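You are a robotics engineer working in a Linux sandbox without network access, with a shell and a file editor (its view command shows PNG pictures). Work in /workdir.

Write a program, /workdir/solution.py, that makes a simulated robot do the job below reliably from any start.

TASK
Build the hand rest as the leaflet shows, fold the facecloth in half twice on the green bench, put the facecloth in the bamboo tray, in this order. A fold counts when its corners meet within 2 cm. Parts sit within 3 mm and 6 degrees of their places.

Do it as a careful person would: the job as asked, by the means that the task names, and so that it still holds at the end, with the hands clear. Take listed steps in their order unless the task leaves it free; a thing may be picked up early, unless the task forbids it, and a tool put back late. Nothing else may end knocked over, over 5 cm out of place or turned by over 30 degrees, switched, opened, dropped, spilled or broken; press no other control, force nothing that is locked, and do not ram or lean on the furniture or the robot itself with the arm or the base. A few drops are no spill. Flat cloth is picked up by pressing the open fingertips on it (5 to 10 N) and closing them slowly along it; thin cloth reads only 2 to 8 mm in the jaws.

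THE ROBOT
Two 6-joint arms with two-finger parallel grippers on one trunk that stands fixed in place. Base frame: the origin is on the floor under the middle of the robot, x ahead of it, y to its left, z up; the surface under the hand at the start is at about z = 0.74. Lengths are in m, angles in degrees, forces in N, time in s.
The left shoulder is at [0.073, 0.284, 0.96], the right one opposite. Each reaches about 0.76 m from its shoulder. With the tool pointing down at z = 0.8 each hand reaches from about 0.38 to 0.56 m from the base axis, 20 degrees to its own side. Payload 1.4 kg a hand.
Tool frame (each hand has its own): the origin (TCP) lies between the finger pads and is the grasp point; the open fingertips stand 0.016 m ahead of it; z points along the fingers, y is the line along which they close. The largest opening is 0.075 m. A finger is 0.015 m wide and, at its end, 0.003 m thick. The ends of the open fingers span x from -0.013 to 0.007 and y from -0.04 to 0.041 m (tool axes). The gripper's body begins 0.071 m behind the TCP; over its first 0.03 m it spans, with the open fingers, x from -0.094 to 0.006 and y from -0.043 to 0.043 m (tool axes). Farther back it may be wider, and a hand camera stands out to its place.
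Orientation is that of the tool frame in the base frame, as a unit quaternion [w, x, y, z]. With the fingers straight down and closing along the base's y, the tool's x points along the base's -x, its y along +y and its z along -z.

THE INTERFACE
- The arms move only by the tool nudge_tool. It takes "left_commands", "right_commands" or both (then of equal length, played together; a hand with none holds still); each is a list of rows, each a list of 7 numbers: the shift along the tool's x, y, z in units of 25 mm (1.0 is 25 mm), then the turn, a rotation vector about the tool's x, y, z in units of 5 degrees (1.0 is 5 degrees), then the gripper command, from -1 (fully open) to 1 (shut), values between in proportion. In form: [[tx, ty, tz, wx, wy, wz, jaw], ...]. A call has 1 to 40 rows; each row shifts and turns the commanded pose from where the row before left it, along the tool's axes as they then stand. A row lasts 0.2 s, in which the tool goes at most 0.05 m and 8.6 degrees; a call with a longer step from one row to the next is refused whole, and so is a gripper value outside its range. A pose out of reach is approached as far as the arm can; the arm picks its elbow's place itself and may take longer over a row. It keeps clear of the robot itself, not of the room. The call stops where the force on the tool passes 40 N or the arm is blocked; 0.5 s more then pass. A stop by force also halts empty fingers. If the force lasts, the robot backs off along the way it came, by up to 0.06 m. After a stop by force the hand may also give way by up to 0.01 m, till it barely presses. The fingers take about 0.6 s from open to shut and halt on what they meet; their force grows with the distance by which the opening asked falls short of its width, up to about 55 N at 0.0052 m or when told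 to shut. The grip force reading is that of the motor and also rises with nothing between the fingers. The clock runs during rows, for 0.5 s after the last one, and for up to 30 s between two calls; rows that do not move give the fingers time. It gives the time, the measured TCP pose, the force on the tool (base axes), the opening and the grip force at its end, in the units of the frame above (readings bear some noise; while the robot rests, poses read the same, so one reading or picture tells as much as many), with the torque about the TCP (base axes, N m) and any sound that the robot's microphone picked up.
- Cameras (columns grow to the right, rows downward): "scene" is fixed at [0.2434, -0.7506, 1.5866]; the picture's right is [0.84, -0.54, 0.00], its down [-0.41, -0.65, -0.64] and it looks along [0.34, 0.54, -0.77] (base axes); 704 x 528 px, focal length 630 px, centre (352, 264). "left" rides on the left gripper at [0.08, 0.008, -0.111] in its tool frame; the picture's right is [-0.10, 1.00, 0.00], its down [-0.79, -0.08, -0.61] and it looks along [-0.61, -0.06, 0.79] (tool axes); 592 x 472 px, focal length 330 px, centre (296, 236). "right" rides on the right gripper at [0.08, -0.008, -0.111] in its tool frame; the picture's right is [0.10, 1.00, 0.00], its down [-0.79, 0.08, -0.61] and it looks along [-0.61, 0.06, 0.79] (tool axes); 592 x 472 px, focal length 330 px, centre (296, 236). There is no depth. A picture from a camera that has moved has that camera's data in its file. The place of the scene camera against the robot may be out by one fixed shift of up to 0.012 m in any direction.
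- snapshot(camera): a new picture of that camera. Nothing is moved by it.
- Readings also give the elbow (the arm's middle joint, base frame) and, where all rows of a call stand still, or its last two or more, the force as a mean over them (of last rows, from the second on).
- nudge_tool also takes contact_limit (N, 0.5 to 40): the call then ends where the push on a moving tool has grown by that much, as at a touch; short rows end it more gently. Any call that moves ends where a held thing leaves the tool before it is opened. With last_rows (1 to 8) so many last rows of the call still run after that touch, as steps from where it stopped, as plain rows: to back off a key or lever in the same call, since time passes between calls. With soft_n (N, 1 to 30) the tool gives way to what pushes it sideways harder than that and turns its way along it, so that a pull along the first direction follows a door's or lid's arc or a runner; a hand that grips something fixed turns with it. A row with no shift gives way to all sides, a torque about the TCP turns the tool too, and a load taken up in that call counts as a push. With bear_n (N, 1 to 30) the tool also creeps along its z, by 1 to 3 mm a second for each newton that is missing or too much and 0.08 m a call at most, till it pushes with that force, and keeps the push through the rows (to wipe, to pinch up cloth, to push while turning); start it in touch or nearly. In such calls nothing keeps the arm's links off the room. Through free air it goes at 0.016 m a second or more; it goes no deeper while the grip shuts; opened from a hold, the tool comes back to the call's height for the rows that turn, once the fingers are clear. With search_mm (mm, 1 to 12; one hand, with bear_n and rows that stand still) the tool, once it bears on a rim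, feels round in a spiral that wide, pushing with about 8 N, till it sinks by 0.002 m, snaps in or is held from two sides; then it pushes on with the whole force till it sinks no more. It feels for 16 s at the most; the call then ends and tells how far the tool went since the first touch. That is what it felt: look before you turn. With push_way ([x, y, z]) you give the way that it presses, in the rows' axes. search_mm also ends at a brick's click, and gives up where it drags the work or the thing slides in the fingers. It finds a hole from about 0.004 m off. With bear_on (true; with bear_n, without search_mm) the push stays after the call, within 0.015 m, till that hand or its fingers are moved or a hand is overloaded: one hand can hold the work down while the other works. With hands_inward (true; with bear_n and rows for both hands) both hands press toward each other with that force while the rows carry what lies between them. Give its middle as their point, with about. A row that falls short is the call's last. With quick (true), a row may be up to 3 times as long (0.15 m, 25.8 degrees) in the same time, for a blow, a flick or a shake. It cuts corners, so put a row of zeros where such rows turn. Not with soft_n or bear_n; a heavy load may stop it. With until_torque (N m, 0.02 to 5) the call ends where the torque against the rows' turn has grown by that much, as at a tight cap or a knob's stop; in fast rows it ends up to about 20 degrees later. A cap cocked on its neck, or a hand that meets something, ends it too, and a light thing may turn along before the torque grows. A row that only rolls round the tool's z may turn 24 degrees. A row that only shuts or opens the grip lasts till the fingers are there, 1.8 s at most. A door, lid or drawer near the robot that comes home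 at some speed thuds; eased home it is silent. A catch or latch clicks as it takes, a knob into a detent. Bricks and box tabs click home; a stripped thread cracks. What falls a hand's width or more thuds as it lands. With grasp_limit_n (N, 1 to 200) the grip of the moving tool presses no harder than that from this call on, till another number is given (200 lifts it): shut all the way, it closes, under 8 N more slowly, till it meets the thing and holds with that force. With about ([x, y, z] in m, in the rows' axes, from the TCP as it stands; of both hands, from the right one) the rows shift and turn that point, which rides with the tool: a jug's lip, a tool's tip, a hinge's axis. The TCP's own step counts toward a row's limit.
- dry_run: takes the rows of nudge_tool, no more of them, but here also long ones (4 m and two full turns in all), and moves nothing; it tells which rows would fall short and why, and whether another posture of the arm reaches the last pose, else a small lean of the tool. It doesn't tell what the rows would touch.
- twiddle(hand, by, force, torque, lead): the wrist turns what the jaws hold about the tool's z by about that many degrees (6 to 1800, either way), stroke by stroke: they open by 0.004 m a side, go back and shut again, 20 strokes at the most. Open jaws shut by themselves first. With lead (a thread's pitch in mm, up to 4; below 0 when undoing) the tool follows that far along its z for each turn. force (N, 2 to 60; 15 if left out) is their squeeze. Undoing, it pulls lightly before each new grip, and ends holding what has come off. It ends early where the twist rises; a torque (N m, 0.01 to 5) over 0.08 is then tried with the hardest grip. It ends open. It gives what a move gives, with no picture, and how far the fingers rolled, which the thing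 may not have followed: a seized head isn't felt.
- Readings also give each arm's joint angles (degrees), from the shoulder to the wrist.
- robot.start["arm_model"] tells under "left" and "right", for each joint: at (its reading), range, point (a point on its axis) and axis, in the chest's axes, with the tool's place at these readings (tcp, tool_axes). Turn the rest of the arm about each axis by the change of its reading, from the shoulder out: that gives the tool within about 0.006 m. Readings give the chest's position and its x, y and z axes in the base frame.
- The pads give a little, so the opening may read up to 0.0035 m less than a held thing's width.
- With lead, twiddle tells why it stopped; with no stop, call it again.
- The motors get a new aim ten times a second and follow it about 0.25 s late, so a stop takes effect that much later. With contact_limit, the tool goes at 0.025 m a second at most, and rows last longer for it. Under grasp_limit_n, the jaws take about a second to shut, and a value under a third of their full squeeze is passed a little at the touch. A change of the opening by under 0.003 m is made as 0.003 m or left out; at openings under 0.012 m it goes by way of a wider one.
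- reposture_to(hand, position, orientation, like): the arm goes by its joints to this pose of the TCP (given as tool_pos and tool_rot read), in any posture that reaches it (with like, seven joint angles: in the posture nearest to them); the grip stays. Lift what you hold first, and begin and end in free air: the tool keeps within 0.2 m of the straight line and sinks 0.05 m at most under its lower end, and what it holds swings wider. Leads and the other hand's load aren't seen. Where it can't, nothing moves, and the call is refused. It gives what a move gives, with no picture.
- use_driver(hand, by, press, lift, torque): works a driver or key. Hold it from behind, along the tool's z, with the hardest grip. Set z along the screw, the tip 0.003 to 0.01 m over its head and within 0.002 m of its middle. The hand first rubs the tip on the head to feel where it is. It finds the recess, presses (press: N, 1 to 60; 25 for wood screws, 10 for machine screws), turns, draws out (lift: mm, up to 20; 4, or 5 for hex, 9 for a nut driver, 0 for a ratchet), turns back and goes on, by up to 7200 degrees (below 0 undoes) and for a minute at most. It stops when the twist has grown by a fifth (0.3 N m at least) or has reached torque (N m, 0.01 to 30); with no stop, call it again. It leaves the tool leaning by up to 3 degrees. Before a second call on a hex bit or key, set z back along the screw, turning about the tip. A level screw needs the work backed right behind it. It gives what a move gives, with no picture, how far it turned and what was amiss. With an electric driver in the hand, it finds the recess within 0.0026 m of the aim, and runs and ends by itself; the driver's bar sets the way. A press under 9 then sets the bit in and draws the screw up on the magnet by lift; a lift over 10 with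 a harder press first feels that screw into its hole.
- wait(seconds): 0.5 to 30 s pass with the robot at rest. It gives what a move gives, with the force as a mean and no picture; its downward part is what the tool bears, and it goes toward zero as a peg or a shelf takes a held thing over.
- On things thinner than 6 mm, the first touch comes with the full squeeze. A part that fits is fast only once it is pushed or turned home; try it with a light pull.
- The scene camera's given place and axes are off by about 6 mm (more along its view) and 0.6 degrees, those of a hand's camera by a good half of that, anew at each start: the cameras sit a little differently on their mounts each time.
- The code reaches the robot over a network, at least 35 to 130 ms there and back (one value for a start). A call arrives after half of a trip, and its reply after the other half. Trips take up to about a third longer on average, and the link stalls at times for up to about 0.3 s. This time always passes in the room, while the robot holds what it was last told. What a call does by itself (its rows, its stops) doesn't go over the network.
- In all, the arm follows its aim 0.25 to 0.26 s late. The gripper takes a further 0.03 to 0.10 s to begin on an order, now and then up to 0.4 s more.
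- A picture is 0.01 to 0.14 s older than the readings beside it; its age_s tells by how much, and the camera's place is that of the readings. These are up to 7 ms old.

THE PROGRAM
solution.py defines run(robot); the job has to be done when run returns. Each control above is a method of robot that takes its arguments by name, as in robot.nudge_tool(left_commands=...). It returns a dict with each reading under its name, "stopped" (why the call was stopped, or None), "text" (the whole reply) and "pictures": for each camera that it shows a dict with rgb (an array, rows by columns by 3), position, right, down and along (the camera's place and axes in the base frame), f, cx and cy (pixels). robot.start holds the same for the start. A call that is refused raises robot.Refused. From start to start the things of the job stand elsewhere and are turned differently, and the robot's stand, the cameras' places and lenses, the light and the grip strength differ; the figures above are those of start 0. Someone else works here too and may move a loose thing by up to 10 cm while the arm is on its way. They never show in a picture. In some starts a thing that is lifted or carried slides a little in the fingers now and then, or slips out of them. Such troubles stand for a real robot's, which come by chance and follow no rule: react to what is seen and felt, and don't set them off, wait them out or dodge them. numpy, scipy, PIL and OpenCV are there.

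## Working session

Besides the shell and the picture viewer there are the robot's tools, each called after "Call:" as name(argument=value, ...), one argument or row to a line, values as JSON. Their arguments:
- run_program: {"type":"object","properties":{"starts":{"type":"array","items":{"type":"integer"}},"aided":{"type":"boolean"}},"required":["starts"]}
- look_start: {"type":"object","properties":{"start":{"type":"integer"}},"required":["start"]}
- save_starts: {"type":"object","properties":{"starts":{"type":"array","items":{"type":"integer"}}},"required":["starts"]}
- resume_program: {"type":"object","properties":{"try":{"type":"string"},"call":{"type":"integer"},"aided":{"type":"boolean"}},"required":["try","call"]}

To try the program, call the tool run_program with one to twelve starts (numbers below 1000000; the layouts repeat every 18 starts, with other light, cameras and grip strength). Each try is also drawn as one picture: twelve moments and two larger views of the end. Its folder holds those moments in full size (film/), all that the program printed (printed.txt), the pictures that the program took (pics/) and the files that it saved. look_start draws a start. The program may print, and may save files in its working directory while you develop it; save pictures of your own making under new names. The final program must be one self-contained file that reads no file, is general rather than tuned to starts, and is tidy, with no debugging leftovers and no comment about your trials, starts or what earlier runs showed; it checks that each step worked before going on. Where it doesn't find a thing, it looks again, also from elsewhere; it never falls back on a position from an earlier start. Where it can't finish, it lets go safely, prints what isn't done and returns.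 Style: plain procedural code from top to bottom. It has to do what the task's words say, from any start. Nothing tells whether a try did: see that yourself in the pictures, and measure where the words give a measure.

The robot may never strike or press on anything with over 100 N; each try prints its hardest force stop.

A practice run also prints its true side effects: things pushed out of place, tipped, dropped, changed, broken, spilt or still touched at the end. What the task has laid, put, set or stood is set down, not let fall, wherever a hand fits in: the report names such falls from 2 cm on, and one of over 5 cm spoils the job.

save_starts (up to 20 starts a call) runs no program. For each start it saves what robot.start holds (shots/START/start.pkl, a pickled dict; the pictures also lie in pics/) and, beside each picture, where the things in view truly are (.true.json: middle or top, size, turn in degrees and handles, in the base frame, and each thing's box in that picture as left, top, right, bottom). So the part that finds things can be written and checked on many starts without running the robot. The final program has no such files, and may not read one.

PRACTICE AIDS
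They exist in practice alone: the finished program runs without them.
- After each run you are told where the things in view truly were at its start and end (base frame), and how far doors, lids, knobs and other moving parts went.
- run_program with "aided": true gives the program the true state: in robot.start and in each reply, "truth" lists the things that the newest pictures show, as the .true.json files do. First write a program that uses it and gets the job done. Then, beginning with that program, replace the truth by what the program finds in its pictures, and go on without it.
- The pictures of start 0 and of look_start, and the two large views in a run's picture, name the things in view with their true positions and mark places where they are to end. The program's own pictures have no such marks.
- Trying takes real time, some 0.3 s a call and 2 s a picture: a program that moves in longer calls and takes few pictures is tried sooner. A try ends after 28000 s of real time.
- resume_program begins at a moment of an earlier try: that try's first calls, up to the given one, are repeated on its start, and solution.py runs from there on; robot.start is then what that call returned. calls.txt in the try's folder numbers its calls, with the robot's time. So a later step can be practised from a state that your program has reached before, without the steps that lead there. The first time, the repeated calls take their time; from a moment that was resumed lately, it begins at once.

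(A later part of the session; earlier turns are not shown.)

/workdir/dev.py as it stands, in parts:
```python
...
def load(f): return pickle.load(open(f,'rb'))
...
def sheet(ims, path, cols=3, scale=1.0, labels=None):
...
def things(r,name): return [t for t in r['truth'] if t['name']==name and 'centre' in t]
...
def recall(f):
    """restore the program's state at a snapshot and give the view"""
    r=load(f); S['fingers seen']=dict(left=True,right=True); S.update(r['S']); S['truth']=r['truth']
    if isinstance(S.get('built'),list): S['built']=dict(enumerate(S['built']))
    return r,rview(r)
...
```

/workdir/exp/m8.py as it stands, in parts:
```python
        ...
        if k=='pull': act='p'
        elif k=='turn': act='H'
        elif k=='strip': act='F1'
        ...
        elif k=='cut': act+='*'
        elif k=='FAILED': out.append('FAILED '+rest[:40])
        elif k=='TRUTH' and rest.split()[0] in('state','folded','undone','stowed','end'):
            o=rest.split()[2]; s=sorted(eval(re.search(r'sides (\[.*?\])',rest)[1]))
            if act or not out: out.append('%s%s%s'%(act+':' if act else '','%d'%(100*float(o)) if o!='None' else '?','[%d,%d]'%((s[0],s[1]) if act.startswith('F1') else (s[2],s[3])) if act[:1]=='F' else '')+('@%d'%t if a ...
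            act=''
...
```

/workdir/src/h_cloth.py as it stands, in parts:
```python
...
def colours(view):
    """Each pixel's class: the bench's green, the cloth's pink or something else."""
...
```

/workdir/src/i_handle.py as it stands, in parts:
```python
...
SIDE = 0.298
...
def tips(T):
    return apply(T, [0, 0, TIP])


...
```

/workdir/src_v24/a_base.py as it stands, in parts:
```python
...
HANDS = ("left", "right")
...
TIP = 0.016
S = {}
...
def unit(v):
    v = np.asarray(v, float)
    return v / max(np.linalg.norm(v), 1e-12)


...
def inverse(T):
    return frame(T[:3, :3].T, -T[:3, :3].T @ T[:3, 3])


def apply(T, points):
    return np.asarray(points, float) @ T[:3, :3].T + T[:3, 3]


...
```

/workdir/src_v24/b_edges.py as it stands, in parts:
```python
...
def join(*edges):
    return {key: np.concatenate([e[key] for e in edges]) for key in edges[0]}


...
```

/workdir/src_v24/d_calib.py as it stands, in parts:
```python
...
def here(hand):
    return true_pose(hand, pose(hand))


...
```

```bash
cd /workdir; python3 - <<'E'
import re
s=open('exp/m8.py').read()
s=s.replace("elif k=='turn': act='H'","elif k=='shove': act+='s'\n        elif k=='REOPEN': act+='R'+rest\n        elif k=='SHAKE': act+='K'\n        elif k=='turn': act=act if act[-1:] in ('H',')') and act else act+'H'")
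s=re.sub(r"        elif k=='PEEL'.*\n","        elif k=='PEEL': w=rest.split(); act+='(%s%.1f)'%('' if w[3]=='True' else '!',1000*float(w[4]))\n",s)
s=s.replace("act[:1] in'FKT'","act[:1] in'FKT' or 'R' in act").replace("'FAILED '+rest[:40]","'X '+rest[:14]")
open('exp/m8.py','w').write(s)
E
python3 exp/m8.py 039 | cut -c1-330
cat > exp/n3.py <<'E'
# pinch experiment table
exec(open('/workdir/dev.py').read())
rows=[]
for d in sorted(sum([glob.glob(f'/workdir/runs/{r}_start*') for r in sys.argv[1].split(',')],[])):
    fs=sorted(glob.glob(d+'/snap_*scene*')); tags=[f.split('scene_')[1][:-4] for f in fs]
    for k in range(len(tags)-1):
        if (tags[k],tags[k+1]) not in (('gripped','hung'),('pinched','hang')): continue
        R=[load(fs[k]),load(fs[k+1])]
        if R[0]['S']['cloth']['area']<0.92*SIDE**2: continue
        for h in HANDS:
            T,g,force,tr,inw=R[0]['S']['touch'][h]
            c=[t for t in tr if t['name']=='facecloth']
            if not c or not things(R[1],'facecloth') or not things(R[0],'facecloth'): continue
            C=np.array(c[0]['own_corners']); i=np.linalg.norm(C-tips(T),axis=1).argmin()
            y=T[:3,1]*np.sign(T[:3,1]@inw); inner=tips(T)+y*g['width']/2
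            es=[unit((C[(i+s)%4]-C[i])*[1,1,0]) for s in (1,-1)]; es.sort(key=lambda e:-abs(e@inw))
            depth,side=[(inner-C[i])@e for e in es]
            P=[]
            for r in R:
                S.update(r['S']); S['now']=r['now']; Tn=here(h); p=apply(inverse(Tn),np.array(things(r,'facecloth')[0]['own_corners'])[i])-[0,0,TIP]
                P.append(p*[1,np.sign(T[:3,1]@inw),1])
            lean=np.degrees(np.arcsin(-T[2,0])); tilt=np.degrees(np.arcsin(y[2]))
            rows.append((d[-3:],tags[k][0],h[0],1000*g['deeper'],g['tilt'],g['draw'],force,1000*depth,1000*side,1000*(C[i,2]-0.743),tilt,lean,*[1000*r['now'][h+'_opening'] for r in R],*1000*P[0],*1000*P[1],np.degrees(np.arccos(min(1,abs(es[0]@unit(y*[1,1,0])))))))
pickle.dump(rows,open('/tmp/n3.pkl','wb'))
for r in sorted(rows,key=lambda r:r[7]): print('%s %s%s d%3.0f t%2d w%.1f f%d |dep%3.0f side%3.0f z%2.0f tilt%3.0f lean%3.0f |%4.1f%4.1f |%4.0f%4.0f%4.0f |%4.0f%4.0f%4.0f |%2.0f'%r)
E
python3 exp/n3.py 039
```

```text
108 48@39 p:59 p:72 p:72 H:82 H:100 H:34 p:35 s:36 s:37 s:35 K(4.3):54@487 H:76 H:100 H:100 *H:99 X the facecloth 
110 51@28 p:64 p:64 p:65 s:63 H:92 H:98 H:98 H:100 H:100 H:100 H:100 H:100 H:100 X the facecloth 
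111 45@29 p:64 p:75 H:79 H:97 H:100 H:100 H:100 *H:100 H:100 H:100 H:100 H:100 X the facecloth 
113 49@36 p:57 s:73 p:81 s:89 s:86 p:90 p:91 s:88 p:92 s:92 K(!75.0):92@378 p:93 s:92 p:93 p:94 s:95 p:98 K(3.7):34@650 p:35 s:36 s:37 s:38 p:51 p:54 p:80 X the facecloth  p:83
114 48@34 p:68 H:85 H:100 H:100 H:100 H:100 H:100 H:100 H:100 *H:100 *H:100 H:100 X the facecloth 
115 50@29 p:59 p:60 s:55 s:54 H:95 H:100 H:100 H:100 H:100 H:100 H:100 H:100 X the facecloth 
116 47@27 p:64 p:71 H:74 H:98 H:100 *H:92 *:99 H:100 H:100 H:100 H:100 H:100 X the facecloth 
117 47@44 p:56 p:61 p:61 H:69 H:97 H:100 H:100 H:100 H:100 **H*:100 H:100 H:100 X the facecloth 
118 48@25 p:64 p:72 H:85 H:100 H:100 H:100 *H:100 H:100 H:100 H:100 H:100 H:100 X the facecloth 
120 48@27 p:62 p:72 H:89 H:94 H:98 F1*:56[35,47]@362 R2(2.7)*(2.4):98@454 F1:47[44,51]@542 p:61 p:62 s:62 s:59 s:61 H:91 H:100 F1:56[38,62]@918 X the folds did 
121 48@34 p:67 p:72 p:71 H:79 H:87 s:93 H:90 p:88 H:100 F1:53[15,15]@525 F2:27[17,29]@590 sR4(5.4)(3.6):56@707 H:68 p:82 H:93 H:89 H:100 F1*:53[14,15]@1074 X the folds did 
122 48@28 p:61 p:70 H:80 p:83 p:86 H:100 F1:53[17,21]@336 F2:28[16,23]@406 R4(3.2)(2.0):100@485 F1:53[10,16]@551 R2(2.4)(2.2):100@627 F1*:52[16,20]@699 F2:28[17,19]@766 sR4(3.2)*:27@847 X the folds did 
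121 pr d -3 t 7 w0.3 f7 |dep -3 side 17 z 0 tilt  7 lean  0 | 2.5 1.8 |  15  22  -5 |  10   3  -5 | 1
121 pr d -3 t 7 w0.3 f7 |dep -0 side 18 z 4 tilt  8 lean -0 | 5.4 2.5 |  16  24  -9 |   7   4  -8 | 2
114 gl d -8 t 9 w0.3 f7 |dep  4 side 16 z 0 tilt  9 lean  0 | 2.0 2.0 | -10  15   6 | -10  -9   2 | 8
122 pl d -3 t 7 w0.3 f7 |dep  5 side 23 z 0 tilt  7 lean -0 | 2.4 2.4 | -19  12  -3 | -20   1  -4 | 9
117 gr d -8 t 5 w0.5 f7 |dep  5 side 24 z 0 tilt  5 lean  0 | 5.1 2.5 |  15   9 -12 |  15   5 -13 | 9
122 pr d -3 t 7 w0.3 f7 |dep  6 side 22 z 0 tilt  7 lean  5 | 3.0 3.0 |  19  13  -9 |   9   1 -13 | 1
117 gl d -9 t10 w0.3 f7 |dep  6 side 18 z 2 tilt 10 lean  0 | 1.5 1.3 | -16  11  -4 | -13   5  -4 |10
114 gl d -8 t 4 w0.5 f7 |dep  6 side 15 z 5 tilt  4 lean -5 | 2.9 2.9 |  -6  14 -14 |  -8   3 -14 | 9
117 gr d -6 t 5 w0.3 f7 |dep  6 side 20 z 0 tilt  5 lean  5 | 4.9 2.5 |  14   9 -10 |  15   6 -10 | 0
122 pr d -3 t 7 w0.3 f7 |dep  7 side 24 z 0 tilt  7 lean  5 | 3.2 3.2 |  20  13  -8 |  10   1 -13 | 1
114 gl d -5 t11 w0.3 f7 |dep  7 side 16 z 0 tilt 11 lean -5 | 2.0 2.0 | -10  12 -11 | -12   3 -14 | 9
122 pr d -3 t 7 w0.3 f7 |dep  7 side 25 z 0 tilt  7 lean  5 | 3.0 2.8 |  18  12 -10 |   7   1 -13 | 1
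114 gl d -6 t12 w0.3 f7 |dep  8 side 17 z 1 tilt 12 lean -5 | 2.0 2.0 | -13  13  -6 | -15   3  -9 | 8
122 pl d -3 t 7 w0.3 f7 |dep  8 side 22 z 0 tilt  7 lean -0 | 2.4 2.4 | -14  12  -9 | -14   1 -10 |10
122 pl d -3 t 7 w0.3 f7 |dep  8 side 24 z 0 tilt  7 lean -5 | 3.4 3.2 | -16  12  -3 | -20   1  -5 | 1
117 gl d -4 t10 w0.5 f7 |dep  8 side 21 z 0 tilt 10 lean -5 | 1.9 1.3 | -17  10  -7 | -17   4  -7 | 1
117 gl d -5 t 7 w0.3 f7 |dep  9 side 21 z 0 tilt  7 lean -0 | 2.5 2.5 | -16  11  -3 | -15   4  -1 | 9
117 gl d -5 t 8 w0.5 f7 |dep  9 side 21 z 1 tilt  8 lean -5 | 1.5 1.5 | -17  10 -12 | -16   4 -10 | 1
117 gl d -5 t 2 w0.3 f7 |dep  9 side 20 z 0 tilt  2 lean -5 | 2.5 2.5 | -19  10  -3 | -18   4  -0 | 0
108 gr d -2 t 9 w0.5 f7 |dep  9 side 29 z 4 tilt  9 lean -0 | 2.2 2.2 |  27  13  -9 |  25  14  -6 | 1
117 gr d -4 t 4 w0.3 f7 |dep 10 side 23 z 0 tilt  4 lean -0 | 2.3 2.3 |  16   9  -3 |  15   6  -4 |10
114 gl d -2 t 7 w0.3 f7 |dep 10 side 16 z 0 tilt  7 lean -5 | 2.7 2.5 |  -3  13 -18 |  -5   3 -20 | 8
115 gl d -9 t10 w0.5 f7 |dep 11 side 19 z 3 tilt 10 lean -5 | 2.6 2.6 | -17   6 -14 | -15  -1 -15 | 0
121 pl d -3 t 7 w0.3 f7 |dep 11 side 22 z 0 tilt  7 lean -5 | 1.8 1.8 | -13  10  -5 | -23  -4 -14 |10
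111 gl d -9 t 6 w0.3 f7 |dep 11 side 26 z 0 tilt  6 lean  0 | 2.8 2.4 | -19  -2  -1 | -21   1   3 | 9
117 gr d -2 t10 w0.5 f7 |dep 11 side 23 z 0 tilt 10 lean  4 | 6.5 2.7 |  23   5  -0 |  22   5  -3 | 0
114 gl d -1 t 8 w0.3 f7 |dep 11 side 14 z 0 tilt  8 lean -5 | 2.3 2.3 | -11  12  -5 | -15   2  -6 | 3
111 gl d -8 t12 w0.5 f7 |dep 11 side 24 z 3 tilt 12 lean -0 | 1.8 1.4 | -17   2 -13 | -15  -0 -10 | 8
121 pl d -3 t 7 w0.3 f7 |dep 12 side 21 z 0 tilt  7 lean -6 | 2.5 2.5 |  -9   9 -14 | -22  -5 -21 |10
114 gl d -2 t 6 w0.5 f7 |dep 12 side 20 z 0 tilt  6 lean-10 | 2.5 2.5 |  -9  11  -4 | -12   2  -6 | 8
117 gr d -2 t 5 w0.3 f7 |dep 12 side 24 z 0 tilt  5 lean  0 | 2.5 2.5 |  10   7  -3 |  10   3  -3 | 9
114 gl d -1 t 5 w0.5 f7 |dep 12 side 16 z 3 tilt  5 lean -5 | 2.5 2.5 |  -4  13 -19 |  -5   3 -19 | 9
108 gr d -9 t 9 w0.3 f7 |dep 13 side 19 z 3 tilt  9 lean  0 | 2.6 2.6 |  15   1 -13 |   8   1 -11 | 1
111 gl d -6 t 7 w0.5 f7 |dep 13 side 23 z 1 tilt  7 lean  0 | 2.8 1.8 | -16   2 -14 | -15   0 -12 | 8
118 gl d -9 t 9 w0.3 f9 |dep 13 side 24 z 0 tilt  9 lean -0 | 2.2 1.9 |  22   0   0 |  13 -19   5 | 7
118 gr d -6 t 8 w0.5 f7 |dep 13 side 29 z 2 tilt  8 lean  5 | 5.8 2.6 |  21   3 -13 |  23   1  -7 | 1
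118 gr d -5 t10 w0.5 f7 |dep 14 side 26 z 0 tilt 10 lean -0 | 1.9 1.5 |  18   3 -15 |  13   1 -17 | 3
115 gl d -8 t 4 w0.5 f7 |dep 14 side 20 z 0 tilt  4 lean -5 | 2.6 1.4 | -16   5 -15 | -14  -2 -15 | 2
111 gr d -8 t11 w0.5 f7 |dep 14 side 35 z 0 tilt 11 lean -0 | 3.2 2.8 |  29  -3  -1 |  30 -11  -0 |10
115 gl d -5 t 3 w0.5 f7 |dep 14 side 23 z 0 tilt  3 lean -5 | 2.4 2.4 | -21   4 -14 | -19  -2 -15 | 1
110 gl d -6 t 3 w0.3 f9 |dep 14 side 21 z 3 tilt  3 lean -0 | 2.0 2.0 |   4  -2 -11 |   5  -9 -11 |45
111 gr d-10 t 3 w0.3 f7 |dep 15 side 38 z 0 tilt  3 lean  5 | 2.1 2.1 |  35  -5   1 |  35 -16  -6 | 0
116 gr d-10 t 6 w0.5 f7 |dep 15 side 35 z 0 tilt  6 lean  5 | 3.2 3.2 |  28   1  -9 |  23  -4  -9 | 1
114 gl d  1 t 8 w0.5 f7 |dep 15 side 16 z 0 tilt  8 lean -5 | 2.7 2.5 | -11  13 -17 | -12   3 -17 | 9
117 gl d  1 t12 w0.5 f7 |dep 15 side 23 z 0 tilt 12 lean -5 | 2.5 2.5 | -21  11  -3 | -20   4  -2 | 3
111 gl d -4 t 1 w0.3 f7 |dep 15 side 26 z 0 tilt  1 lean -5 | 3.2 3.2 | -24   3  -7 | -24   1  -4 | 1
114 gr d -7 t 6 w0.3 f7 |dep 16 side 31 z 0 tilt  6 lean  0 | 2.0 2.0 |  26  -2   4 |  20 -10   1 | 1
115 gl d -1 t10 w0.5 f7 |dep 16 side 19 z 0 tilt 10 lean -5 | 2.4 2.4 | -15   6 -14 | -14  -2 -15 | 2
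108 gl d -7 t 7 w0.5 f7 |dep 16 side 29 z 0 tilt  7 lean -5 | 2.6 2.6 | -20  -3 -15 | -15  -7 -11 |11
118 gr d -5 t10 w0.3 f7 |dep 17 side 26 z 0 tilt 10 lean  5 | 6.1 2.6 |  25   1  -1 |  24   1  -4 | 2
110 gr d -9 t 2 w0.3 f7 |dep 17 side 31 z 0 tilt  2 lean  5 | 1.9 1.7 |  22  -2 -16 |  16  -7 -15 | 1
114 gr d -8 t 2 w0.5 f7 |dep 17 side 33 z 0 tilt  2 lean -0 | 1.8 1.8 |  22   0 -15 |  17   0 -15 | 0
116 gr d -6 t11 w0.3 f7 |dep 17 side 36 z 1 tilt 11 lean  5 | 1.8 1.8 |  28   1 -19 |  21  -4 -18 | 1
110 gl d -8 t 7 w0.3 f7 |dep 17 side 21 z 0 tilt  7 lean  0 | 2.6 2.6 | -20  -2  -4 | -18 -10  -5 | 1
118 gr d -1 t 8 w0.5 f7 |dep 17 side 26 z 0 tilt  8 lean -0 | 2.6 2.6 |  12   2 -16 |  10   1 -16 |10
111 gr d -7 t 4 w0.3 f7 |dep 17 side 36 z 0 tilt  4 lean  5 | 2.4 2.4 |  29   0 -16 |  32  -4 -17 | 0
114 gr d -5 t 2 w0.3 f7 |dep 17 side 31 z 0 tilt  2 lean  0 | 1.8 1.8 |  21  -0 -16 |  16  -1 -15 | 0
115 gr d -6 t 4 w0.5 f7 |dep 17 side 39 z 0 tilt  4 lean  5 | 2.4 2.4 |  35  -0  -5 |  25  -5  -4 | 1
118 gr d -2 t 5 w0.5 f7 |dep 18 side 25 z 0 tilt  5 lean  0 | 5.3 2.6 |  20   5  -9 |  18   1 -10 | 1
115 gl d -1 t 4 w0.3 f7 |dep 18 side 23 z 0 tilt  4 lean -5 | 2.4 2.4 | -17   3 -15 | -16  -2 -14 | 1
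118 gr d -1 t 3 w0.5 f7 |dep 18 side 25 z 0 tilt  3 lean  0 | 3.1 2.7 |  12   1  -0 |  11  -0  -0 | 9
117 gr d -5 t10 w0.5 f9 |dep 18 side 13 z 0 tilt 10 lean  0 | 4.9 2.1 |  14  -4   1 |  15 -10   4 |15
115 gr d -4 t11 w0.3 f7 |dep 18 side 40 z 1 tilt 11 lean  0 | 2.9 2.6 |  29  -2 -15 |  18  -5 -16 |12
116 gl d -5 t 5 w0.5 f7 |dep 18 side 17 z 0 tilt  5 lean  0 | 1.8 1.6 |  -7  -1 -14 |  -6  -5 -14 | 9
114 gr d -6 t12 w0.5 f7 |dep 19 side 31 z 0 tilt 12 lean -0 | 2.3 2.2 |  29  -3   3 |  24   3   3 | 1
114 gr d -7 t 5 w0.5 f7 |dep 19 side 31 z 0 tilt  5 lean -0 | 2.5 2.5 |  28  -1  -5 |  22  -1  -5 | 0
111 gl d -3 t 9 w0.3 f7 |dep 19 side 25 z 0 tilt  9 lean  0 | 1.4 1.4 | -20   2  -1 | -17  -9   4 | 9
115 gl d -1 t11 w0.3 f7 |dep 19 side 17 z 0 tilt 11 lean -5 | 2.4 2.4 | -16   6  -6 | -14  -1  -8 | 1
115 gr d -3 t 8 w0.3 f7 |dep 19 side 41 z 0 tilt  8 lean  5 | 2.4 2.4 |  32   1 -15 |  22  -5 -14 | 1
111 gl d -2 t 7 w0.3 f7 |dep 19 side 27 z 0 tilt  7 lean  0 | 3.5 3.5 | -15  -0  -6 | -13  -1  -2 |10
114 gr d -4 t12 w0.3 f7 |dep 19 side 31 z 0 tilt 12 lean -0 | 2.3 2.2 |  27  -1  -0 |  23   2   3 | 0
111 gl d -7 t10 w0.5 f9 |dep 19 side 16 z 1 tilt 10 lean -0 | 2.4 2.4 |  15  -0 -15 |  16  -0 -10 | 1
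110 gr d -9 t 5 w0.5 f7 |dep 19 side 30 z 0 tilt  5 lean  5 | 5.8 2.6 |  28  -5  -3 |  25  -7  -4 | 0
110 gl d -9 t 1 w0.5 f7 |dep 20 side 22 z 0 tilt  1 lean -0 | 2.6 2.6 | -22  -2  -2 | -20  -9  -1 | 1
114 gr d -5 t13 w0.3 f7 |dep 20 side 31 z 0 tilt 13 lean -0 | 2.7 2.5 |  26   1 -12 |  20  -0 -12 | 1
111 gl d -1 t13 w0.5 f7 |dep 20 side 28 z 0 tilt 13 lean -0 | 2.8 2.4 | -26   2  -0 | -22 -11   4 | 1
114 gr d -3 t 9 w0.5 f7 |dep 20 side 35 z 0 tilt  9 lean -0 | 2.5 2.5 |  22  -1 -15 |  18  -4 -16 |11
108 gr d -0 t 7 w0.3 f7 |dep 20 side 22 z 0 tilt  7 lean -0 | 2.4 2.4 |  18   1  -6 |  15   1  -4 | 3
110 gr d -5 t 3 w0.5 f7 |dep 20 side 31 z 0 tilt  3 lean  5 | 2.6 2.6 |  27  -4  -8 |  23  -7  -6 | 2
116 gl d -7 t 2 w0.5 f7 |dep 21 side 15 z 1 tilt  2 lean  0 | 2.5 2.3 | -14  -3  -5 | -12  -6  -7 | 1
111 gr d -6 t 8 w0.5 f7 |dep 21 side 35 z 0 tilt  8 lean  5 | 2.8 2.4 |  27  -6 -20 |  36  -3 -12 | 0
110 gr d -6 t 8 w0.3 f7 |dep 21 side 29 z 0 tilt  8 lean  0 | 1.9 1.7 |  27  -8   4 |  23 -15   5 | 3
108 gl d -7 t 7 w0.3 f9 |dep 21 side 23 z 0 tilt  7 lean  0 | 3.0 1.6 |  19  -3  -0 |  12 -18   4 | 4
118 gr d -1 t 7 w0.3 f7 |dep 21 side 25 z 0 tilt  7 lean  5 | 6.1 2.6 |  23   2  -5 |  21   0  -7 | 0
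108 gl d -9 t 1 w0.3 f7 |dep 21 side 21 z 0 tilt  1 lean -5 | 0.0 0.0 | -11 -11  -2 | 220  25 312 | 9
118 gl d -7 t12 w0.3 f7 |dep 21 side 21 z 0 tilt 12 lean  0 | 2.0 1.7 | -17  -5 -11 | -17  -7  -7 |11
111 gr d -4 t 5 w0.5 f7 |dep 21 side 35 z 0 tilt  5 lean  5 | 2.4 2.4 |  32  -0  -9 |  35  -4 -11 | 0
115 gr d -6 t 8 w0.3 f7 |dep 22 side 40 z 0 tilt  8 lean  0 | 2.4 2.4 |  28  -4  -6 |  19  -6  -5 |10
116 gr d -1 t 0 w0.5 f7 |dep 22 side 38 z 2 tilt  0 lean  5 | 3.9 2.5 |  28  -1 -17 |  29  -2  -8 | 0
110 gl d -4 t 6 w0.3 f7 |dep 22 side 23 z 0 tilt  6 lean -5 | 2.4 2.4 | -18  -2 -12 | -14  -9 -14 | 0
116 gl d -4 t11 w0.5 f7 |dep 22 side 17 z 2 tilt 11 lean -5 | 2.8 2.8 | -13  -2 -17 | -12  -4 -15 | 0
118 gl d -0 t11 w0.3 f9 |dep 22 side 30 z 0 tilt 11 lean -0 | 1.9 1.7 |  24   2   1 |  15 -16   5 | 9
115 gr d -0 t13 w0.5 f7 |dep 22 side 40 z 0 tilt 13 lean  0 | 2.4 2.4 |  34  -2  -8 |  22  -5 -10 |11
118 gr d -1 t11 w0.5 f7 |dep 23 side 28 z 0 tilt 11 lean  0 | 2.6 2.6 |  19   3  -3 |  17  -1  -4 | 9
116 gr d -1 t 9 w0.3 f7 |dep 23 side 35 z 1 tilt  9 lean -0 | 2.8 2.8 |  23  -1 -13 |  18  -5 -13 | 7
116 gr d -1 t 4 w0.3 f7 |dep 23 side 35 z 0 tilt  4 lean  5 | 2.3 2.3 |  28   1 -17 |  23  -5 -17 | 0
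118 gl d -5 t 1 w0.5 f7 |dep 23 side 21 z 4 tilt  1 lean -5 | 2.6 2.4 | -19  -6  -5 | -21  -7  -5 | 0
111 gr d -2 t 0 w0.3 f7 |dep 24 side 34 z 0 tilt  0 lean  0 | 3.5 2.8 |  28  -5   1 |  35 -10   2 | 0
116 gl d -1 t11 w0.5 f7 |dep 24 side 16 z 0 tilt 11 lean  0 | 2.5 2.3 | -11  -1   1 |  -8 -10   0 | 9
114 gr d -6 t11 w0.3 f9 |dep 24 side 24 z 5 tilt 11 lean  0 | 2.9 2.2 |  21  -5 -14 |  12  -2 -17 | 4
116 gr d -2 t 9 w0.5 f7 |dep 24 side 35 z 2 tilt  9 lean  5 | 2.5 2.3 |  33   1  -9 |  27  -5  -9 | 0
115 gr d -1 t 1 w0.3 f7 |dep 24 side 37 z 1 tilt  1 lean  5 | 2.4 2.4 |  30  -2 -17 |  21  -6 -16 | 1
111 gr d  1 t 9 w0.5 f7 |dep 25 side 33 z 1 tilt  9 lean  5 | 3.5 3.5 |  26  -0 -14 |  28  -5 -14 | 0
116 gl d -1 t 9 w0.3 f7 |dep 25 side 17 z 0 tilt  9 lean  0 | 3.0 3.0 |  -6  -1  -5 |  -4  -5  -5 | 9
116 gr d -9 t11 w0.5 f9 |dep 25 side 27 z 0 tilt 11 lean -0 | 2.3 2.1 |  24  -2  -0 |  25 -16  -1 |12
110 gl d -1 t 6 w0.5 f7 |dep 25 side 22 z 0 tilt  6 lean -5 | 2.6 2.6 | -15  -4  -2 | -14 -10  -4 | 1
118 gl d -2 t 6 w0.5 f7 |dep 26 side 21 z 1 tilt  6 lean -0 | 2.6 2.6 |  -9  -5 -11 | -10  -7  -8 | 9
116 gl d -0 t12 w0.3 f7 |dep 26 side 15 z 0 tilt 12 lean -0 | 3.0 1.6 |  -6  -1 -12 |  -5  -6 -12 | 9
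111 gr d  1 t 5 w0.3 f7 |dep 26 side 36 z 1 tilt  5 lean  0 | 3.2 3.2 |  22  -2 -23 |  25  -4 -25 |10
118 gl d -5 t 8 w0.5 f7 |dep 26 side 18 z 0 tilt  9 lean  0 | 2.4 2.4 | -18  -5  -6 | -19  -6  -3 | 1
110 gl d  1 t13 w0.5 f7 |dep 27 side 22 z 0 tilt 13 lean -0 | 2.6 2.6 | -21  -2  -4 | -18  -9  -6 | 1
110 gr d  2 t 5 w0.5 f7 |dep 27 side 33 z 0 tilt  5 lean  0 | 2.6 2.4 |  17  -4  -7 |  14  -7  -7 |10
110 gr d -0 t11 w0.3 f7 |dep 27 side 31 z 0 tilt 11 lean  5 | 1.5 1.4 |  21  -3 -16 |  14  -7 -17 | 1
118 gl d -1 t 6 w0.3 f7 |dep 29 side 20 z 1 tilt  6 lean -0 | 2.6 2.6 | -15  -5 -13 | -15  -7 -10 | 1
116 gl d -0 t11 w0.3 f7 |dep 29 side 16 z 0 tilt 11 lean -5 | 2.3 2.3 | -13  -3  -8 | -14  -4  -7 | 2
118 gl d -0 t12 w0.3 f7 |dep 29 side 19 z 1 tilt 12 lean  0 | 2.6 2.4 |  -9  -4 -11 | -12  -7  -8 | 9
110 gl d  0 t12 w0.3 f7 |dep 29 side 21 z 0 tilt 12 lean  0 | 2.6 2.4 | -11  -2 -10 |  -9  -9 -12 |10
110 gr d  2 t 1 w0.5 f7 |dep 30 side 33 z 4 tilt  1 lean -0 | 2.6 2.4 |  15  -6 -13 |  13  -7 -13 |10
120 pr d -3 t 7 w0.3 f7 |dep 33 side 30 z 0 tilt  7 lean -0 | 2.4 2.4 |  15 -15  -6 |  29  -1  -4 | 7
120 pr d -3 t 7 w0.3 f7 |dep 34 side 31 z 0 tilt  7 lean  5 | 3.0 3.0 |  26 -13 -14 |  34  -2 -11 | 1
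120 pr d -3 t 7 w0.3 f7 |dep 35 side 33 z 0 tilt  8 lean  5 | 5.4 2.4 |  28 -15  -8 |  38  -1  -5 | 2
120 pl d -3 t 7 w0.3 f7 |dep 35 side 26 z 0 tilt  7 lean -5 | 2.4 2.4 | -20 -13 -16 | -11   3 -22 | 2
120 pl d -3 t 7 w0.3 f7 |dep 35 side 23 z 0 tilt  6 lean -5 | 2.4 2.4 | -18 -14 -17 | -11   3 -21 | 1
120 gl d -3 t 7 w0.3 f7 |dep 36 side 22 z 0 tilt  7 lean  5 | 4.9 2.4 |  20 -16  -8 |  21 -17  -7 | 2
120 gr d -3 t 7 w0.3 f7 |dep 36 side 32 z 2 tilt  7 lean -0 | 2.4 2.4 |  15 -15 -17 |  14 -16 -17 | 6
120 pl d -3 t 7 w0.3 f7 |dep 38 side 22 z 0 tilt  7 lean -0 | 4.3 4.1 | -16 -16  -5 |  -8   3 -13 | 0
```

```bash
cd /workdir; python3 - <<'E'
import pickle,numpy as np
R=pickle.load(open('/tmp/n3.pkl','rb'))
R=[r for r in R if r[12]>0.5 and r[6]==7]
A=np.array([r[3:] for r in R],float); hand=np.array([r[2]=='r' for r in R])*1.0
names='deeper tilt draw force dep side z0 tilt2 lean o1 o2 x1 y1 z1 x2 y2 z2 off'.split(); D=dict(zip(names,A.T))
good=(D['z1']<-7.5)*1.0
print(len(R),good.mean())
for n,v in (('deeper',D['deeper']),('tilt',D['tilt']),('draw',D['draw']),('z0',D['z0']),('lean',D['lean']),('off',D['off']),('side',D['side']),('true depth',D['dep']+D['y1']),('hand',hand),('o1',D['o1'])):
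    o=np.argsort(v,kind='stable'); print(n.ljust(10),' '.join('%5.1f:%.2f'%(v[k].mean(),good[k].mean()) for k in np.array_split(o,4)))
E
grep -vE "TRUTH (opened|peeled)|touched|shut|survey|pair|MOVED" runs/039_start120/log.txt | awk '{t=substr($0,2,6)+0; if (t>285 && t<545) print}' | cut -c1-175
```

```text
117 0.5726495726495726
deeper      -7.7:0.50  -4.5:0.62  -2.5:0.62  -0.3:0.55
tilt         3.0:0.57   6.4:0.59   8.1:0.62  11.4:0.52
draw         0.3:0.47   0.3:0.59   0.5:0.62   0.5:0.62
z0           0.0:0.37   0.0:0.55   0.0:0.52   2.0:0.86
lean        -5.2:0.60  -0.1:0.55   0.1:0.38   4.8:0.76
off          0.3:0.57   1.0:0.59   5.6:0.55   9.8:0.59
side        17.5:0.57  22.2:0.52  27.7:0.45  35.4:0.76
true depth  15.0:0.60  18.6:0.38  20.8:0.66  24.2:0.66
hand         0.0:0.53   0.1:0.48   1.0:0.59   1.0:0.69
o1           2.0:0.53   2.4:0.52   2.7:0.66   4.2:0.59
[ 287.4] TRUTH state open 0.98 top 0.754 [[594, 230, 749], [590, -44, 748], [305, -64, 743], [301, 235, 743]] sides [274, 286, 299, 293] 
[ 287.4] shape [295.  285.5 272.5] [203.4 202.9] area 293
[ 287.4] strip [33  3  1] 206 [65.28   0.105]
[ 293.2]   seize left 8 [-2.5  0. ]
[ 310.6]   seize right 3 [-2.5  5. ]
[ 321.7] TRUTH pinched open 0.98 top 0.762 [[586, 240, 746], [588, -49, 746], [319, -50, 747], [314, 225, 762]] sides [289, 269, 275, 273] 
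[ 321.7]   room 3 11
[ 321.7]   room 3 11
[ 321.7]   room 3 11
[ 321.7]   room 3 11
[ 329.0] TRUTH hang open 0.13 top 1.068 [[633, 24, 792], [343, 11, 770], [333, 14, 1052], [592, 51, 1068]] sides [291, 282, 262, 280] 
[ 334.7] TRUTH laid open 0.58 top 0.84 [[624, 95, 746], [337, 41, 745], [321, 135, 816], [591, 165, 840]] sides [292, 119, 273, 122] 
[ 334.7]   marks [(None, 0.0024), ([28.4, 2.5], 0.0024)]
[ 337.1]   marks [([0.0, 2.5], 0.0024)]
[ 338.8]   marks [([0.0, 0.0], 0.0024)]
[ 341.6]   cut short: ['the arm is stretched; short by 0.008 m and 0.0 degrees']
[ 341.6]   miss [([21.9, 3.8, 17.7], 0.0024), ([-15.3, -3.0, -2.3], 0.0024)]
[ 341.6] TRUTH over open 0.47 top 0.792 [[636, 77, 745], [342, 46, 743], [374, 58, 762], [650, 83, 792]] sides [296, 39, 279, 49] 
[ 362.2] TRUTH folded open 0.56 top 0.757 [[634, 78, 743], [341, 47, 743], [373, 13, 743], [656, 52, 751]] sides [295, 47, 286, 35] 
[ 362.2] FIT 1 [299.9 156.7  27.8] [7.7] [317.8 164.5]
[ 362.2] FIT 1 [299.9 156.7  27.8] [7.7] [317.8 164.5]
[ 362.2] FIT 1 [299.9 156.7  27.8] [7.7] [317.8 164.5]
[ 362.2] FIT 2 [299.9 156.7  27.8] [7.7] [317.8 164.5]
[ 362.2] FIT 1 [299.9 156.7  27.8] [7.7] [317.8 164.5]
[ 362.2] target [0.46 0.08] cost 35 of 35
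[ 362.2] REOPEN 2
[ 368.4]   seize left 0 [27.2  5.2]
[ 380.5] PEEL left 2 0 True 0.0027
[ 385.1]   cut short: ['joint 4 at its end (1 is at the shoulder']
[ 392.4]   seize right 3 [-5.3 37.7]
[ 405.1] PEEL right 1 0 True 0.0024
[ 405.1]   turn left -37 133
[ 405.1]   turn right 141 -45
[ 405.1]   room 3 21
[ 410.6] TRUTH hung open 0.19 top 1.054 [[266, -89, 768], [258, -43, 1054], [247, 208, 1027], [279, 179, 743]] sides [290, 253, 287, 269] 
[ 410.6]   STEERED right [21. 12.] [-0.  1.  0.]
[ 454.9] TRUTH undone open 0.98 top 0.754 [[309, -39, 743], [593, -58, 752], [632, 219, 745], [343, 256, 743]] sides [285, 280, 291, 297] 
[ 454.9] FIT 1 [290.7 283.9  10.8] [15.3] [301.8 298.2]
[ 454.9] TRUTH state open 0.98 top 0.754 [[309, -39, 743], [593, -58, 752], [632, 219, 745], [343, 256, 743]] sides [285, 280, 291, 297] 
[ 454.9] shape [294.6 286.1 280. ] [203.1 202.8] area 293
[ 454.9] strip [33  3  1] 206 [65.28   0.105]
[ 467.3]   seize left 3 [0. 0.]
[ 483.3]   seize right 6 [-5.  12.5]
[ 494.4] TRUTH pinched open 0.96 top 0.761 [[308, -26, 749], [582, -61, 749], [615, 232, 744], [355, 247, 748]] sides [276, 295, 260, 277] 
[ 494.4]   room 6 18
[ 494.4]   room 6 18
[ 494.4]   room 6 18
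[ 494.4]   room 3 7
[ 501.4] TRUTH hang open 0.11 top 1.079 [[315, 23, 1053], [369, 26, 766], [649, 76, 826], [589, 54, 1077]] sides [292, 291, 259, 277] 
[ 507.1] TRUTH laid open 0.49 top 0.85 [[314, 143, 817], [373, 44, 749], [651, 142, 744], [601, 169, 842]] sides [134, 295, 113, 289] 
[ 507.1]   marks [(None, 0.0043), (None, 0.0024)]
[ 509.3]   marks [(None, 0.0024)]
[ 510.9]   marks [(None, 0.0024)]
[ 510.9]   room 21 4
[ 510.9]   room 21 2
[ 510.9]   room 21 0
[ 510.9]   room 15 8
[ 516.5] TRUTH hang open 0.12 top 1.079 [[309, 22, 1048], [367, 22, 758], [652, 53, 826], [594, 48, 1077]] sides [296, 295, 258, 288] 
[ 522.2] TRUTH laid open 0.49 top 0.847 [[310, 143, 818], [366, 41, 749], [645, 138, 745], [605, 167, 839]] sides [135, 295, 106, 297] 
[ 522.2]   marks [(None, 0.0043), ([53.4, 0.0], 0.0024)]
[ 524.8]   marks [([30.0, 0.0], 0.0024)]
[ 526.8]   marks [(None, 0.0024)]
[ 530.2]   miss [([3.0, 3.3, 7.4], 0.0043), ([-6.1, -1.2, -1.4], 0.0024)]
[ 530.2] TRUTH over open 0.45 top 0.768 [[409, 59, 762], [414, 39, 743], [706, 91, 743], [706, 77, 766]] sides [28, 297, 27, 298] 
[ 542.8] TRUTH folded open 0.47 top 0.777 [[423, 88, 755], [418, 38, 748], [709, 95, 743], [713, 67, 777]] sides [51, 297, 44, 292] 
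[ 542.8] FIT 1 [209.3 144.7  45.1] [3.1] [321.8 158.6]
[ 542.8] FIT 1 [209.3 144.7  45.1] [3.1] [321.8 158.6]
[ 542.8] FIT 1 [209.3 144.7  45.1] [3.1] [321.8 158.6]
[ 542.8] FIT 2 [209.3 144.7  45.1] [3.1] [321.8 158.6]
[ 542.8] FIT 1 [209.3 144.7  45.1] [3.1] [321.8 158.6]
[ 542.8] TRUTH state open 0.47 top 0.777 [[423, 88, 755], [418, 38, 748], [709, 95, 743], [713, 67, 777]] sides [51, 297, 44, 292] 
[ 542.8] shape [105.7 322.7 155.7] [165.8 166.6] area 200
[ 542.8] target [0.51 0.09] cost 74 of 35
[ 542.8] pull [-166, -155, 24, 91, 9, 345, -135, -116] [0.45 0.05] [ 0.38 -0.04]
```

```bash
cd /workdir; grep -E "shape|pair|shove|target|pull " runs/039_start113/log.txt | awk '!/pair/ || (prev ~ /shape/) {print} {prev=$0}' | sed -n 1,44p | cut -c1-130; grep "TRUTH state" runs/039_start113/log.txt | sed -n 5,9p | cut -c1-150
```

```text
[  36.7] shape [109.9 231.6 217.6] [139.8 120.7] area 192
[  36.7] pair 350 584 yaw -5
[  36.7] target [0.48 0.18] cost 409 of 409
[  36.7] pull [-186, -166, -61, -3, 15, 498, 28, 321] [0.39 0.28] [0.3  0.12]
[  69.7] shape [ 98.3 260.2 217.1] [160.1 156.8] area 194
[  69.7] pair 646 235 yaw 14
[  69.7] target [0.5  0.13] cost 293 of 204
[  69.7] shove 60 -> 4 24 left [0.41 0.12] [0.54 0.09]
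[ 108.1] shape [253.5 191.2 280.6] [176.7 171.5] area 244
[ 108.1] pair 110 227 yaw -59
[ 108.1] target [0.49 0.17] cost 270 of 134
[ 108.1] pull [-16, 5, -12, 13, -4, 170, -62, 147] [0.49 0.31] [0.46 0.36]
[ 141.8] shape [266.9 188.2 289.4] [184.1 195.9] area 240
[ 141.8] pair 223 171 yaw -54
[ 141.8] target [0.48 0.13] cost 153 of 134
[ 141.8] shove 23 -> -37 -25 left [0.46 0.05] [0.53 0.03]
[ 178.6] shape [290.3 234.8 222.6] [187.9 182.5] area 233
[ 178.6] pair 144 15 yaw -33
[ 178.6] target [0.5  0.16] cost 129 of 129
[ 178.6] shove -29 -> -51 -47 left [0.39 0.07] [0.42 0.04]
[ 205.6] shape [294.2 203.6 228.8] [175.6 191.6] area 238
[ 205.6] pair 165 15 yaw -31
[ 205.6] target [0.51 0.18] cost 201 of 100
[ 205.6] pull [-26, -16, -11, 21, -19, 304, -32, 146] [0.46 0.32] [0.44 0.35]
[ 239.6] shape [293.  243.6 291.8] [179.4 200.1] area 254
[ 239.6] pair 197 10 yaw -32
[ 239.6] target [0.5  0.16] cost 99 of 99
[ 239.6] pull [-43, -32, 0, 40, -13, 312, 0, 139] [0.36 0.1 ] [0.34 0.07]
[ 265.2] shape [284.1 221.5 290.9] [173.6 183.1] area 234
[ 265.2] pair 173 10 yaw -29
[ 265.2] target [0.5  0.16] cost 99 of 99
[ 265.2] shove -47 -> -33 -29 left [0.4  0.05] [0.44 0.04]
[ 292.2] shape [297.4 223.  288.3] [176.6 201.4] area 252
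[ 292.2] pair 232 5 yaw -25
[ 292.2] target [0.5  0.16] cost 99 of 99
[ 292.2] pull [-40, -30, 3, 46, -17, 301, -5, 85] [0.36 0.07] [0.33 0.08]
[ 317.3] shape [289.4 220.  288.8] [175.2 179. ] area 231
[ 317.3] pair 152 17 yaw -26
[ 317.3] target [0.5  0.16] cost 99 of 99
[ 317.3] shove -43 -> -24 -18 left [0.54 0.26] [0.56 0.29]
[ 354.7] shape [296.7 242.2 293.9] [185.  200.2] area 258
[ 354.7] pair 200 7 yaw -26
[ 378.3] shape [289.9 236.7 295.3] [186.  182.5] area 237
[ 378.3] pair 135 15 yaw -27
[ 178.6] TRUTH state open 0.89 top 0.762 [[263, 139, 743], [486, -43, 748], [586, 220, 743], [443, 369, 745]] sides [288, 281, 207, 292] 
[ 205.6] TRUTH state open 0.86 top 0.77 [[278, 110, 743], [486, -44, 750], [587, 221, 743], [435, 363, 744]] sides [259, 284, 208, 298] 
[ 239.6] TRUTH state open 0.9 top 0.762 [[269, 129, 743], [501, -35, 751], [586, 240, 743], [425, 381, 744]] sides [284, 288, 214, 296] 
[ 265.2] TRUTH state open 0.91 top 0.763 [[261, 111, 743], [508, -38, 751], [586, 240, 743], [412, 364, 745]] sides [289, 289, 214, 295] 
[ 292.2] TRUTH state open 0.88 top 0.763 [[284, 84, 743], [519, -39, 750], [586, 242, 743], [403, 357, 744]] sides [265, 289, 216, 298] 
```

```bash
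cd /workdir; rm -f pics/a.png; cat > exp/n4.py <<'E'
exec(open('/workdir/dev.py').read())
ims=[];labels=[]
d,t0,t1,tag=sys.argv[1:5]
for f in sorted(glob.glob(f'/workdir/runs/{d}/snap_*{tag}*')):
    r=load(f)
    if float(t0)<=r['now']['t']<=float(t1) and r['cam']!='scene':
        r,v=recall(f); c=colours(v); pal=np.array([[0,0,0],[128,128,128],[0,160,0],[255,0,200]],np.uint8)
        ims+=[v['rgb'],pal[c]]; labels+=['%s %d'%(r['cam'],r['now']['t']),'']
sheet(ims[:12],'/workdir/pics/a.png',4,0.6,labels[:12])
E
python3 exp/n4.py 039_start113 170 320 survey
```

```text
(no output)
```

View /workdir/pics/a.png

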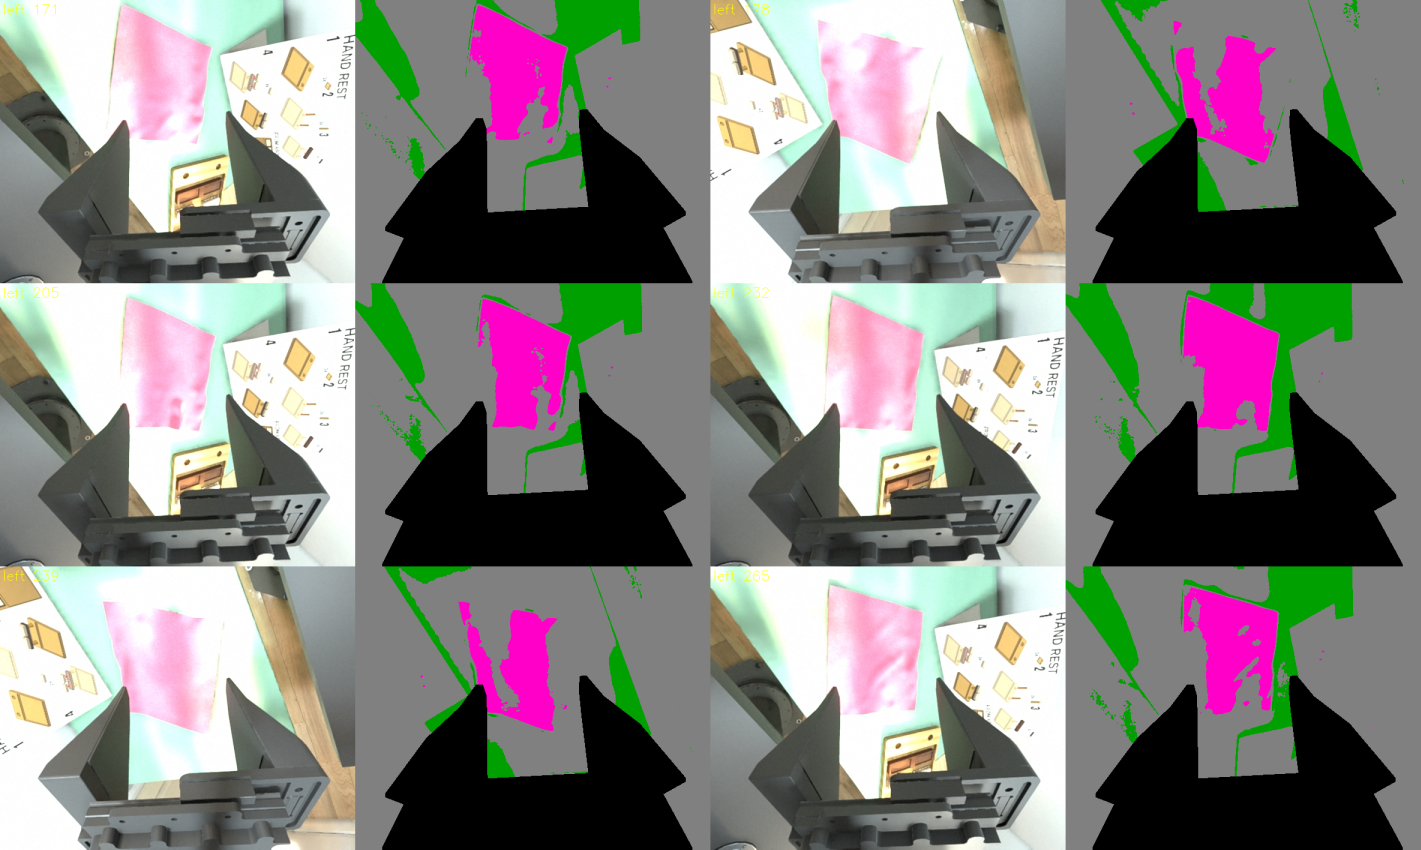

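```bash
cd /workdir; grep -n -A14 "^def tints\|^def view_of" src/b_edges.py; sed -n 1,75p src/e_find.py; cat > exp/n5.py <<'E'
exec(open('/workdir/dev.py').read())
out=[]
for d in sorted(glob.glob('/workdir/runs/03[0-9]_start*')+glob.glob('/workdir/runs/02[0-9]_start*')):
    for cam in ('left','right'):
        fs=sorted(glob.glob(d+f'/snap_*_{cam}_*'))
        if not fs: continue
        q=[]
        for f in fs[::max(1,len(fs)//3)][:3]:
            im=load(f)['pic']['rgb'][:230].astype(int); q.append(((im.max(2)>=250).mean(),(im.min(2)>=245).mean(),np.median(im.max(2))))
        out.append((*np.max(q,0)[:2],np.median(np.array(q)[:,2]),d[-12:],cam))
seen={}
for o in out: seen[(o[3].split('start')[1],o[4])]=o
o=sorted(seen.values(),reverse=True); print(len(o))
for x in o[:16]: print('%.2f %.2f %d %s %s'%x)
print('dark',[(int(x[2]),x[3],x[4]) for x in sorted(o,key=lambda x:x[2])[:6]])
E
python3 exp/n5.py
```

```text
12:def view_of(picture):
13-    R = Rotation.from_matrix(np.column_stack([picture["right"], picture["down"], picture["along"]])).as_matrix()
14-    rgb = np.ascontiguousarray(picture["rgb"]).astype(np.uint8)
15-    smooth = cv2.GaussianBlur(rgb.astype(np.float32), (0, 0), 0.8)
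16-    return dict(rgb=rgb, smooth=smooth + 12, T=frame(R, picture["position"]), f=picture["f"],
17-                centre=np.array([picture["cx"], picture["cy"]]) - 0.5, free=np.ones(rgb.shape[:2], np.uint8))
18-
19-
20-def mask_gripper(view, mount, width):
21-    """Mark what a hand's own gripper hides from its camera."""
22-    own = dict(view, T=mount)
23-    pieces = [np.vstack([FINGER_OUT[:2], FINGER_IN[:3]]), np.vstack([FINGER_OUT[1:], FINGER_IN[2:]])]
24-    hidden = np.zeros_like(view["free"])
25-    for points in [PALM] + [(p + [0, width / 2, 0]) * [1, side, 1] for p in pieces for side in (-1, 1)]:
26-        cv2.fillConvexPoly(hidden, cv2.convexHull(np.round(project(own, points)).astype(np.int32)), 1)


# ---------------------------------------------------------------- finding the tray and the parts

def tray_guesses(view, count=8, step=0.004):
    """Likely poses of the tray, by sliding its outline over the picture as seen from above."""
    grid, pixels, seen = top_view(view, BENCH_Z + TRAY_SIZE[2], (0.0, -0.85), (0.9, 0.85), step)
    flat = cv2.GaussianBlur(np.log(sample(view["smooth"], pixels)), (0, 0), 0.6)
    gx, gy = np.gradient(flat, axis=(0, 1))
    lines = ((gx + 1j * gy) ** 2).sum(2)
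    lines *= ndimage.binary_erosion(seen, iterations=2) / (np.abs(lines) + 0.01)
    green = ramp(flat[..., 1] - flat[..., 0], 0, 0.08) * seen
    layers = [cv2.GaussianBlur(a.astype(np.float32), (0, 0), 1.2) for a in (lines.real, lines.imag, seen, green)]
    upper = TRAY_EDGES["facing"] == 0
    inside = np.array([[x, y, 0] for x in np.linspace(-0.1, 0.1, 7) for y in np.linspace(-0.125, 0.125, 7)])
    found = []
    for yaw in range(0, 360, 4):
        R = turn(UP, yaw)
        normals = (TRAY_EDGES["n"][upper] @ R.T @ [1, 1j, 0]) ** 2
        sums = []
        for layer, points, weights in zip(layers, [TRAY_EDGES["p"][upper]] * 3 + [inside], (normals.real, normals.imag, 1, 1)):
            kernel = np.zeros((95, 95), np.float32)
            np.add.at(kernel, tuple(np.round((points @ R.T)[:, :2] / step + 47).astype(int).T), weights)
            sums.append(cv2.filter2D(layer, -1, kernel, borderType=cv2.BORDER_CONSTANT))
        score = (sums[0] + sums[1] - 3 * sums[3]) / (sums[2] + 120)
        at = np.unravel_index(score.argmax(), score.shape)
        found.append((score[at], yaw, grid[at] - UP * TRAY_SIZE[2] / 2))
    guesses = []
    for _, yaw, p in sorted(found, key=lambda f: -f[0]):
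        if all(abs(wrap(yaw - a)) > 6 or np.linalg.norm(p - b) > 0.015 for a, b in guesses):
            guesses.append((yaw, p))
    return [frame(turn(UP, yaw), p) for yaw, p in guesses[:count]]


def search_tray(view):
    """The best fit of the tray anywhere in a picture whose camera's place is only roughly known."""
    doubt = spread(0.01, 0.01, 0.012, 3.5, 3.5, 3.0)
    fits = [best_fit(view, TRAY_EDGES, guess, doubt, [(guess @ part["T"], np.add(SIZE[part["kind"]], 0.01)) for part in S["built"].values()], 3)
            for guess in tray_guesses(view)]
    return max(fits, key=lambda fit: fit["merit"])


def tints(pixels):
    """Redness, yellowness and brightness, as logarithms."""
    r, g, b = np.moveaxis(np.log(pixels), -1, 0)
    return np.stack([r - g, g - b, g], -1)


def tints_at(view, spots):
    """The tints of those places on the tray that the picture shows."""
    spots = apply(tray(), spots)
    pixels = project(view, spots)
    seen = sample(view["free"], pixels, nearest=True) > 0
    for B, size in part_boxes():
        seen &= ~behind(view, spots, B, size)
    return tints(sample(view["smooth"], pixels))[seen]


def note_bamboo(view):
    """Keep the colour of the tray's deck, against which the parts' colours are judged.
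    Where bright light has washed the red out of it, the well's floor tells how much is missing."""
    deck = tints_at(view, [[x, y, 0.011] for x in np.linspace(-0.1, 0.1, 21) for y in (0.082, 0.09, 0.13, 0.137)])
    floor = tints_at(view, [[*np.add(WELL_MIDDLE, (x, y)), WELL_FLOOR] for x in np.linspace(-0.09, 0.09, 15) for y in np.linspace(-0.09, 0.09, 15)])
    if min(len(deck), len(floor)) > 20:
        deck = np.median(deck, axis=0)
        deck[0] += max(np.median((floor - deck) @ [1, -0.65, 0]) - 0.045, 0)
        S["bamboo"][view["hand"]] = deck


def likeness(view, kind):
    """How much each pixel has the colour of this kind of part, from 0 to 1."""
    if kind not in view:
        red, yellow, light = np.moveaxis(tints(view["smooth"]) - S["bamboo"][view["hand"]], -1, 0)
        brown = red - 0.65 * yellow
        view[kind] = dict(
156
0.69 0.31 254 039_start113 left
0.39 0.00 230 039_start113 right
0.34 0.04 227 039_start108 left
0.27 0.00 204 s/034_start8 right
0.25 0.06 197 /038_start91 left
0.17 0.01 181 039_start116 right
0.16 0.00 205 /034_start23 left
0.16 0.00 188 039_start118 left
0.16 0.13 191 039_start121 left
0.15 0.01 191 /031_start15 right
0.14 0.00 190 039_start118 right
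0.12 0.03 173 039_start111 left
0.12 0.00 166 039_start116 left
0.08 0.00 192 s/034_start2 left
0.08 0.00 173 /031_start13 left
0.08 0.00 167 /038_start91 right
dark [(115, '/035_start52', 'right'), (124, '039_start110', 'right'), (126, '/031_start13', 'right'), (127, '/038_start94', 'left'), (129, '/036_start65', 'right'), (132, '039_start115', 'right')]
```

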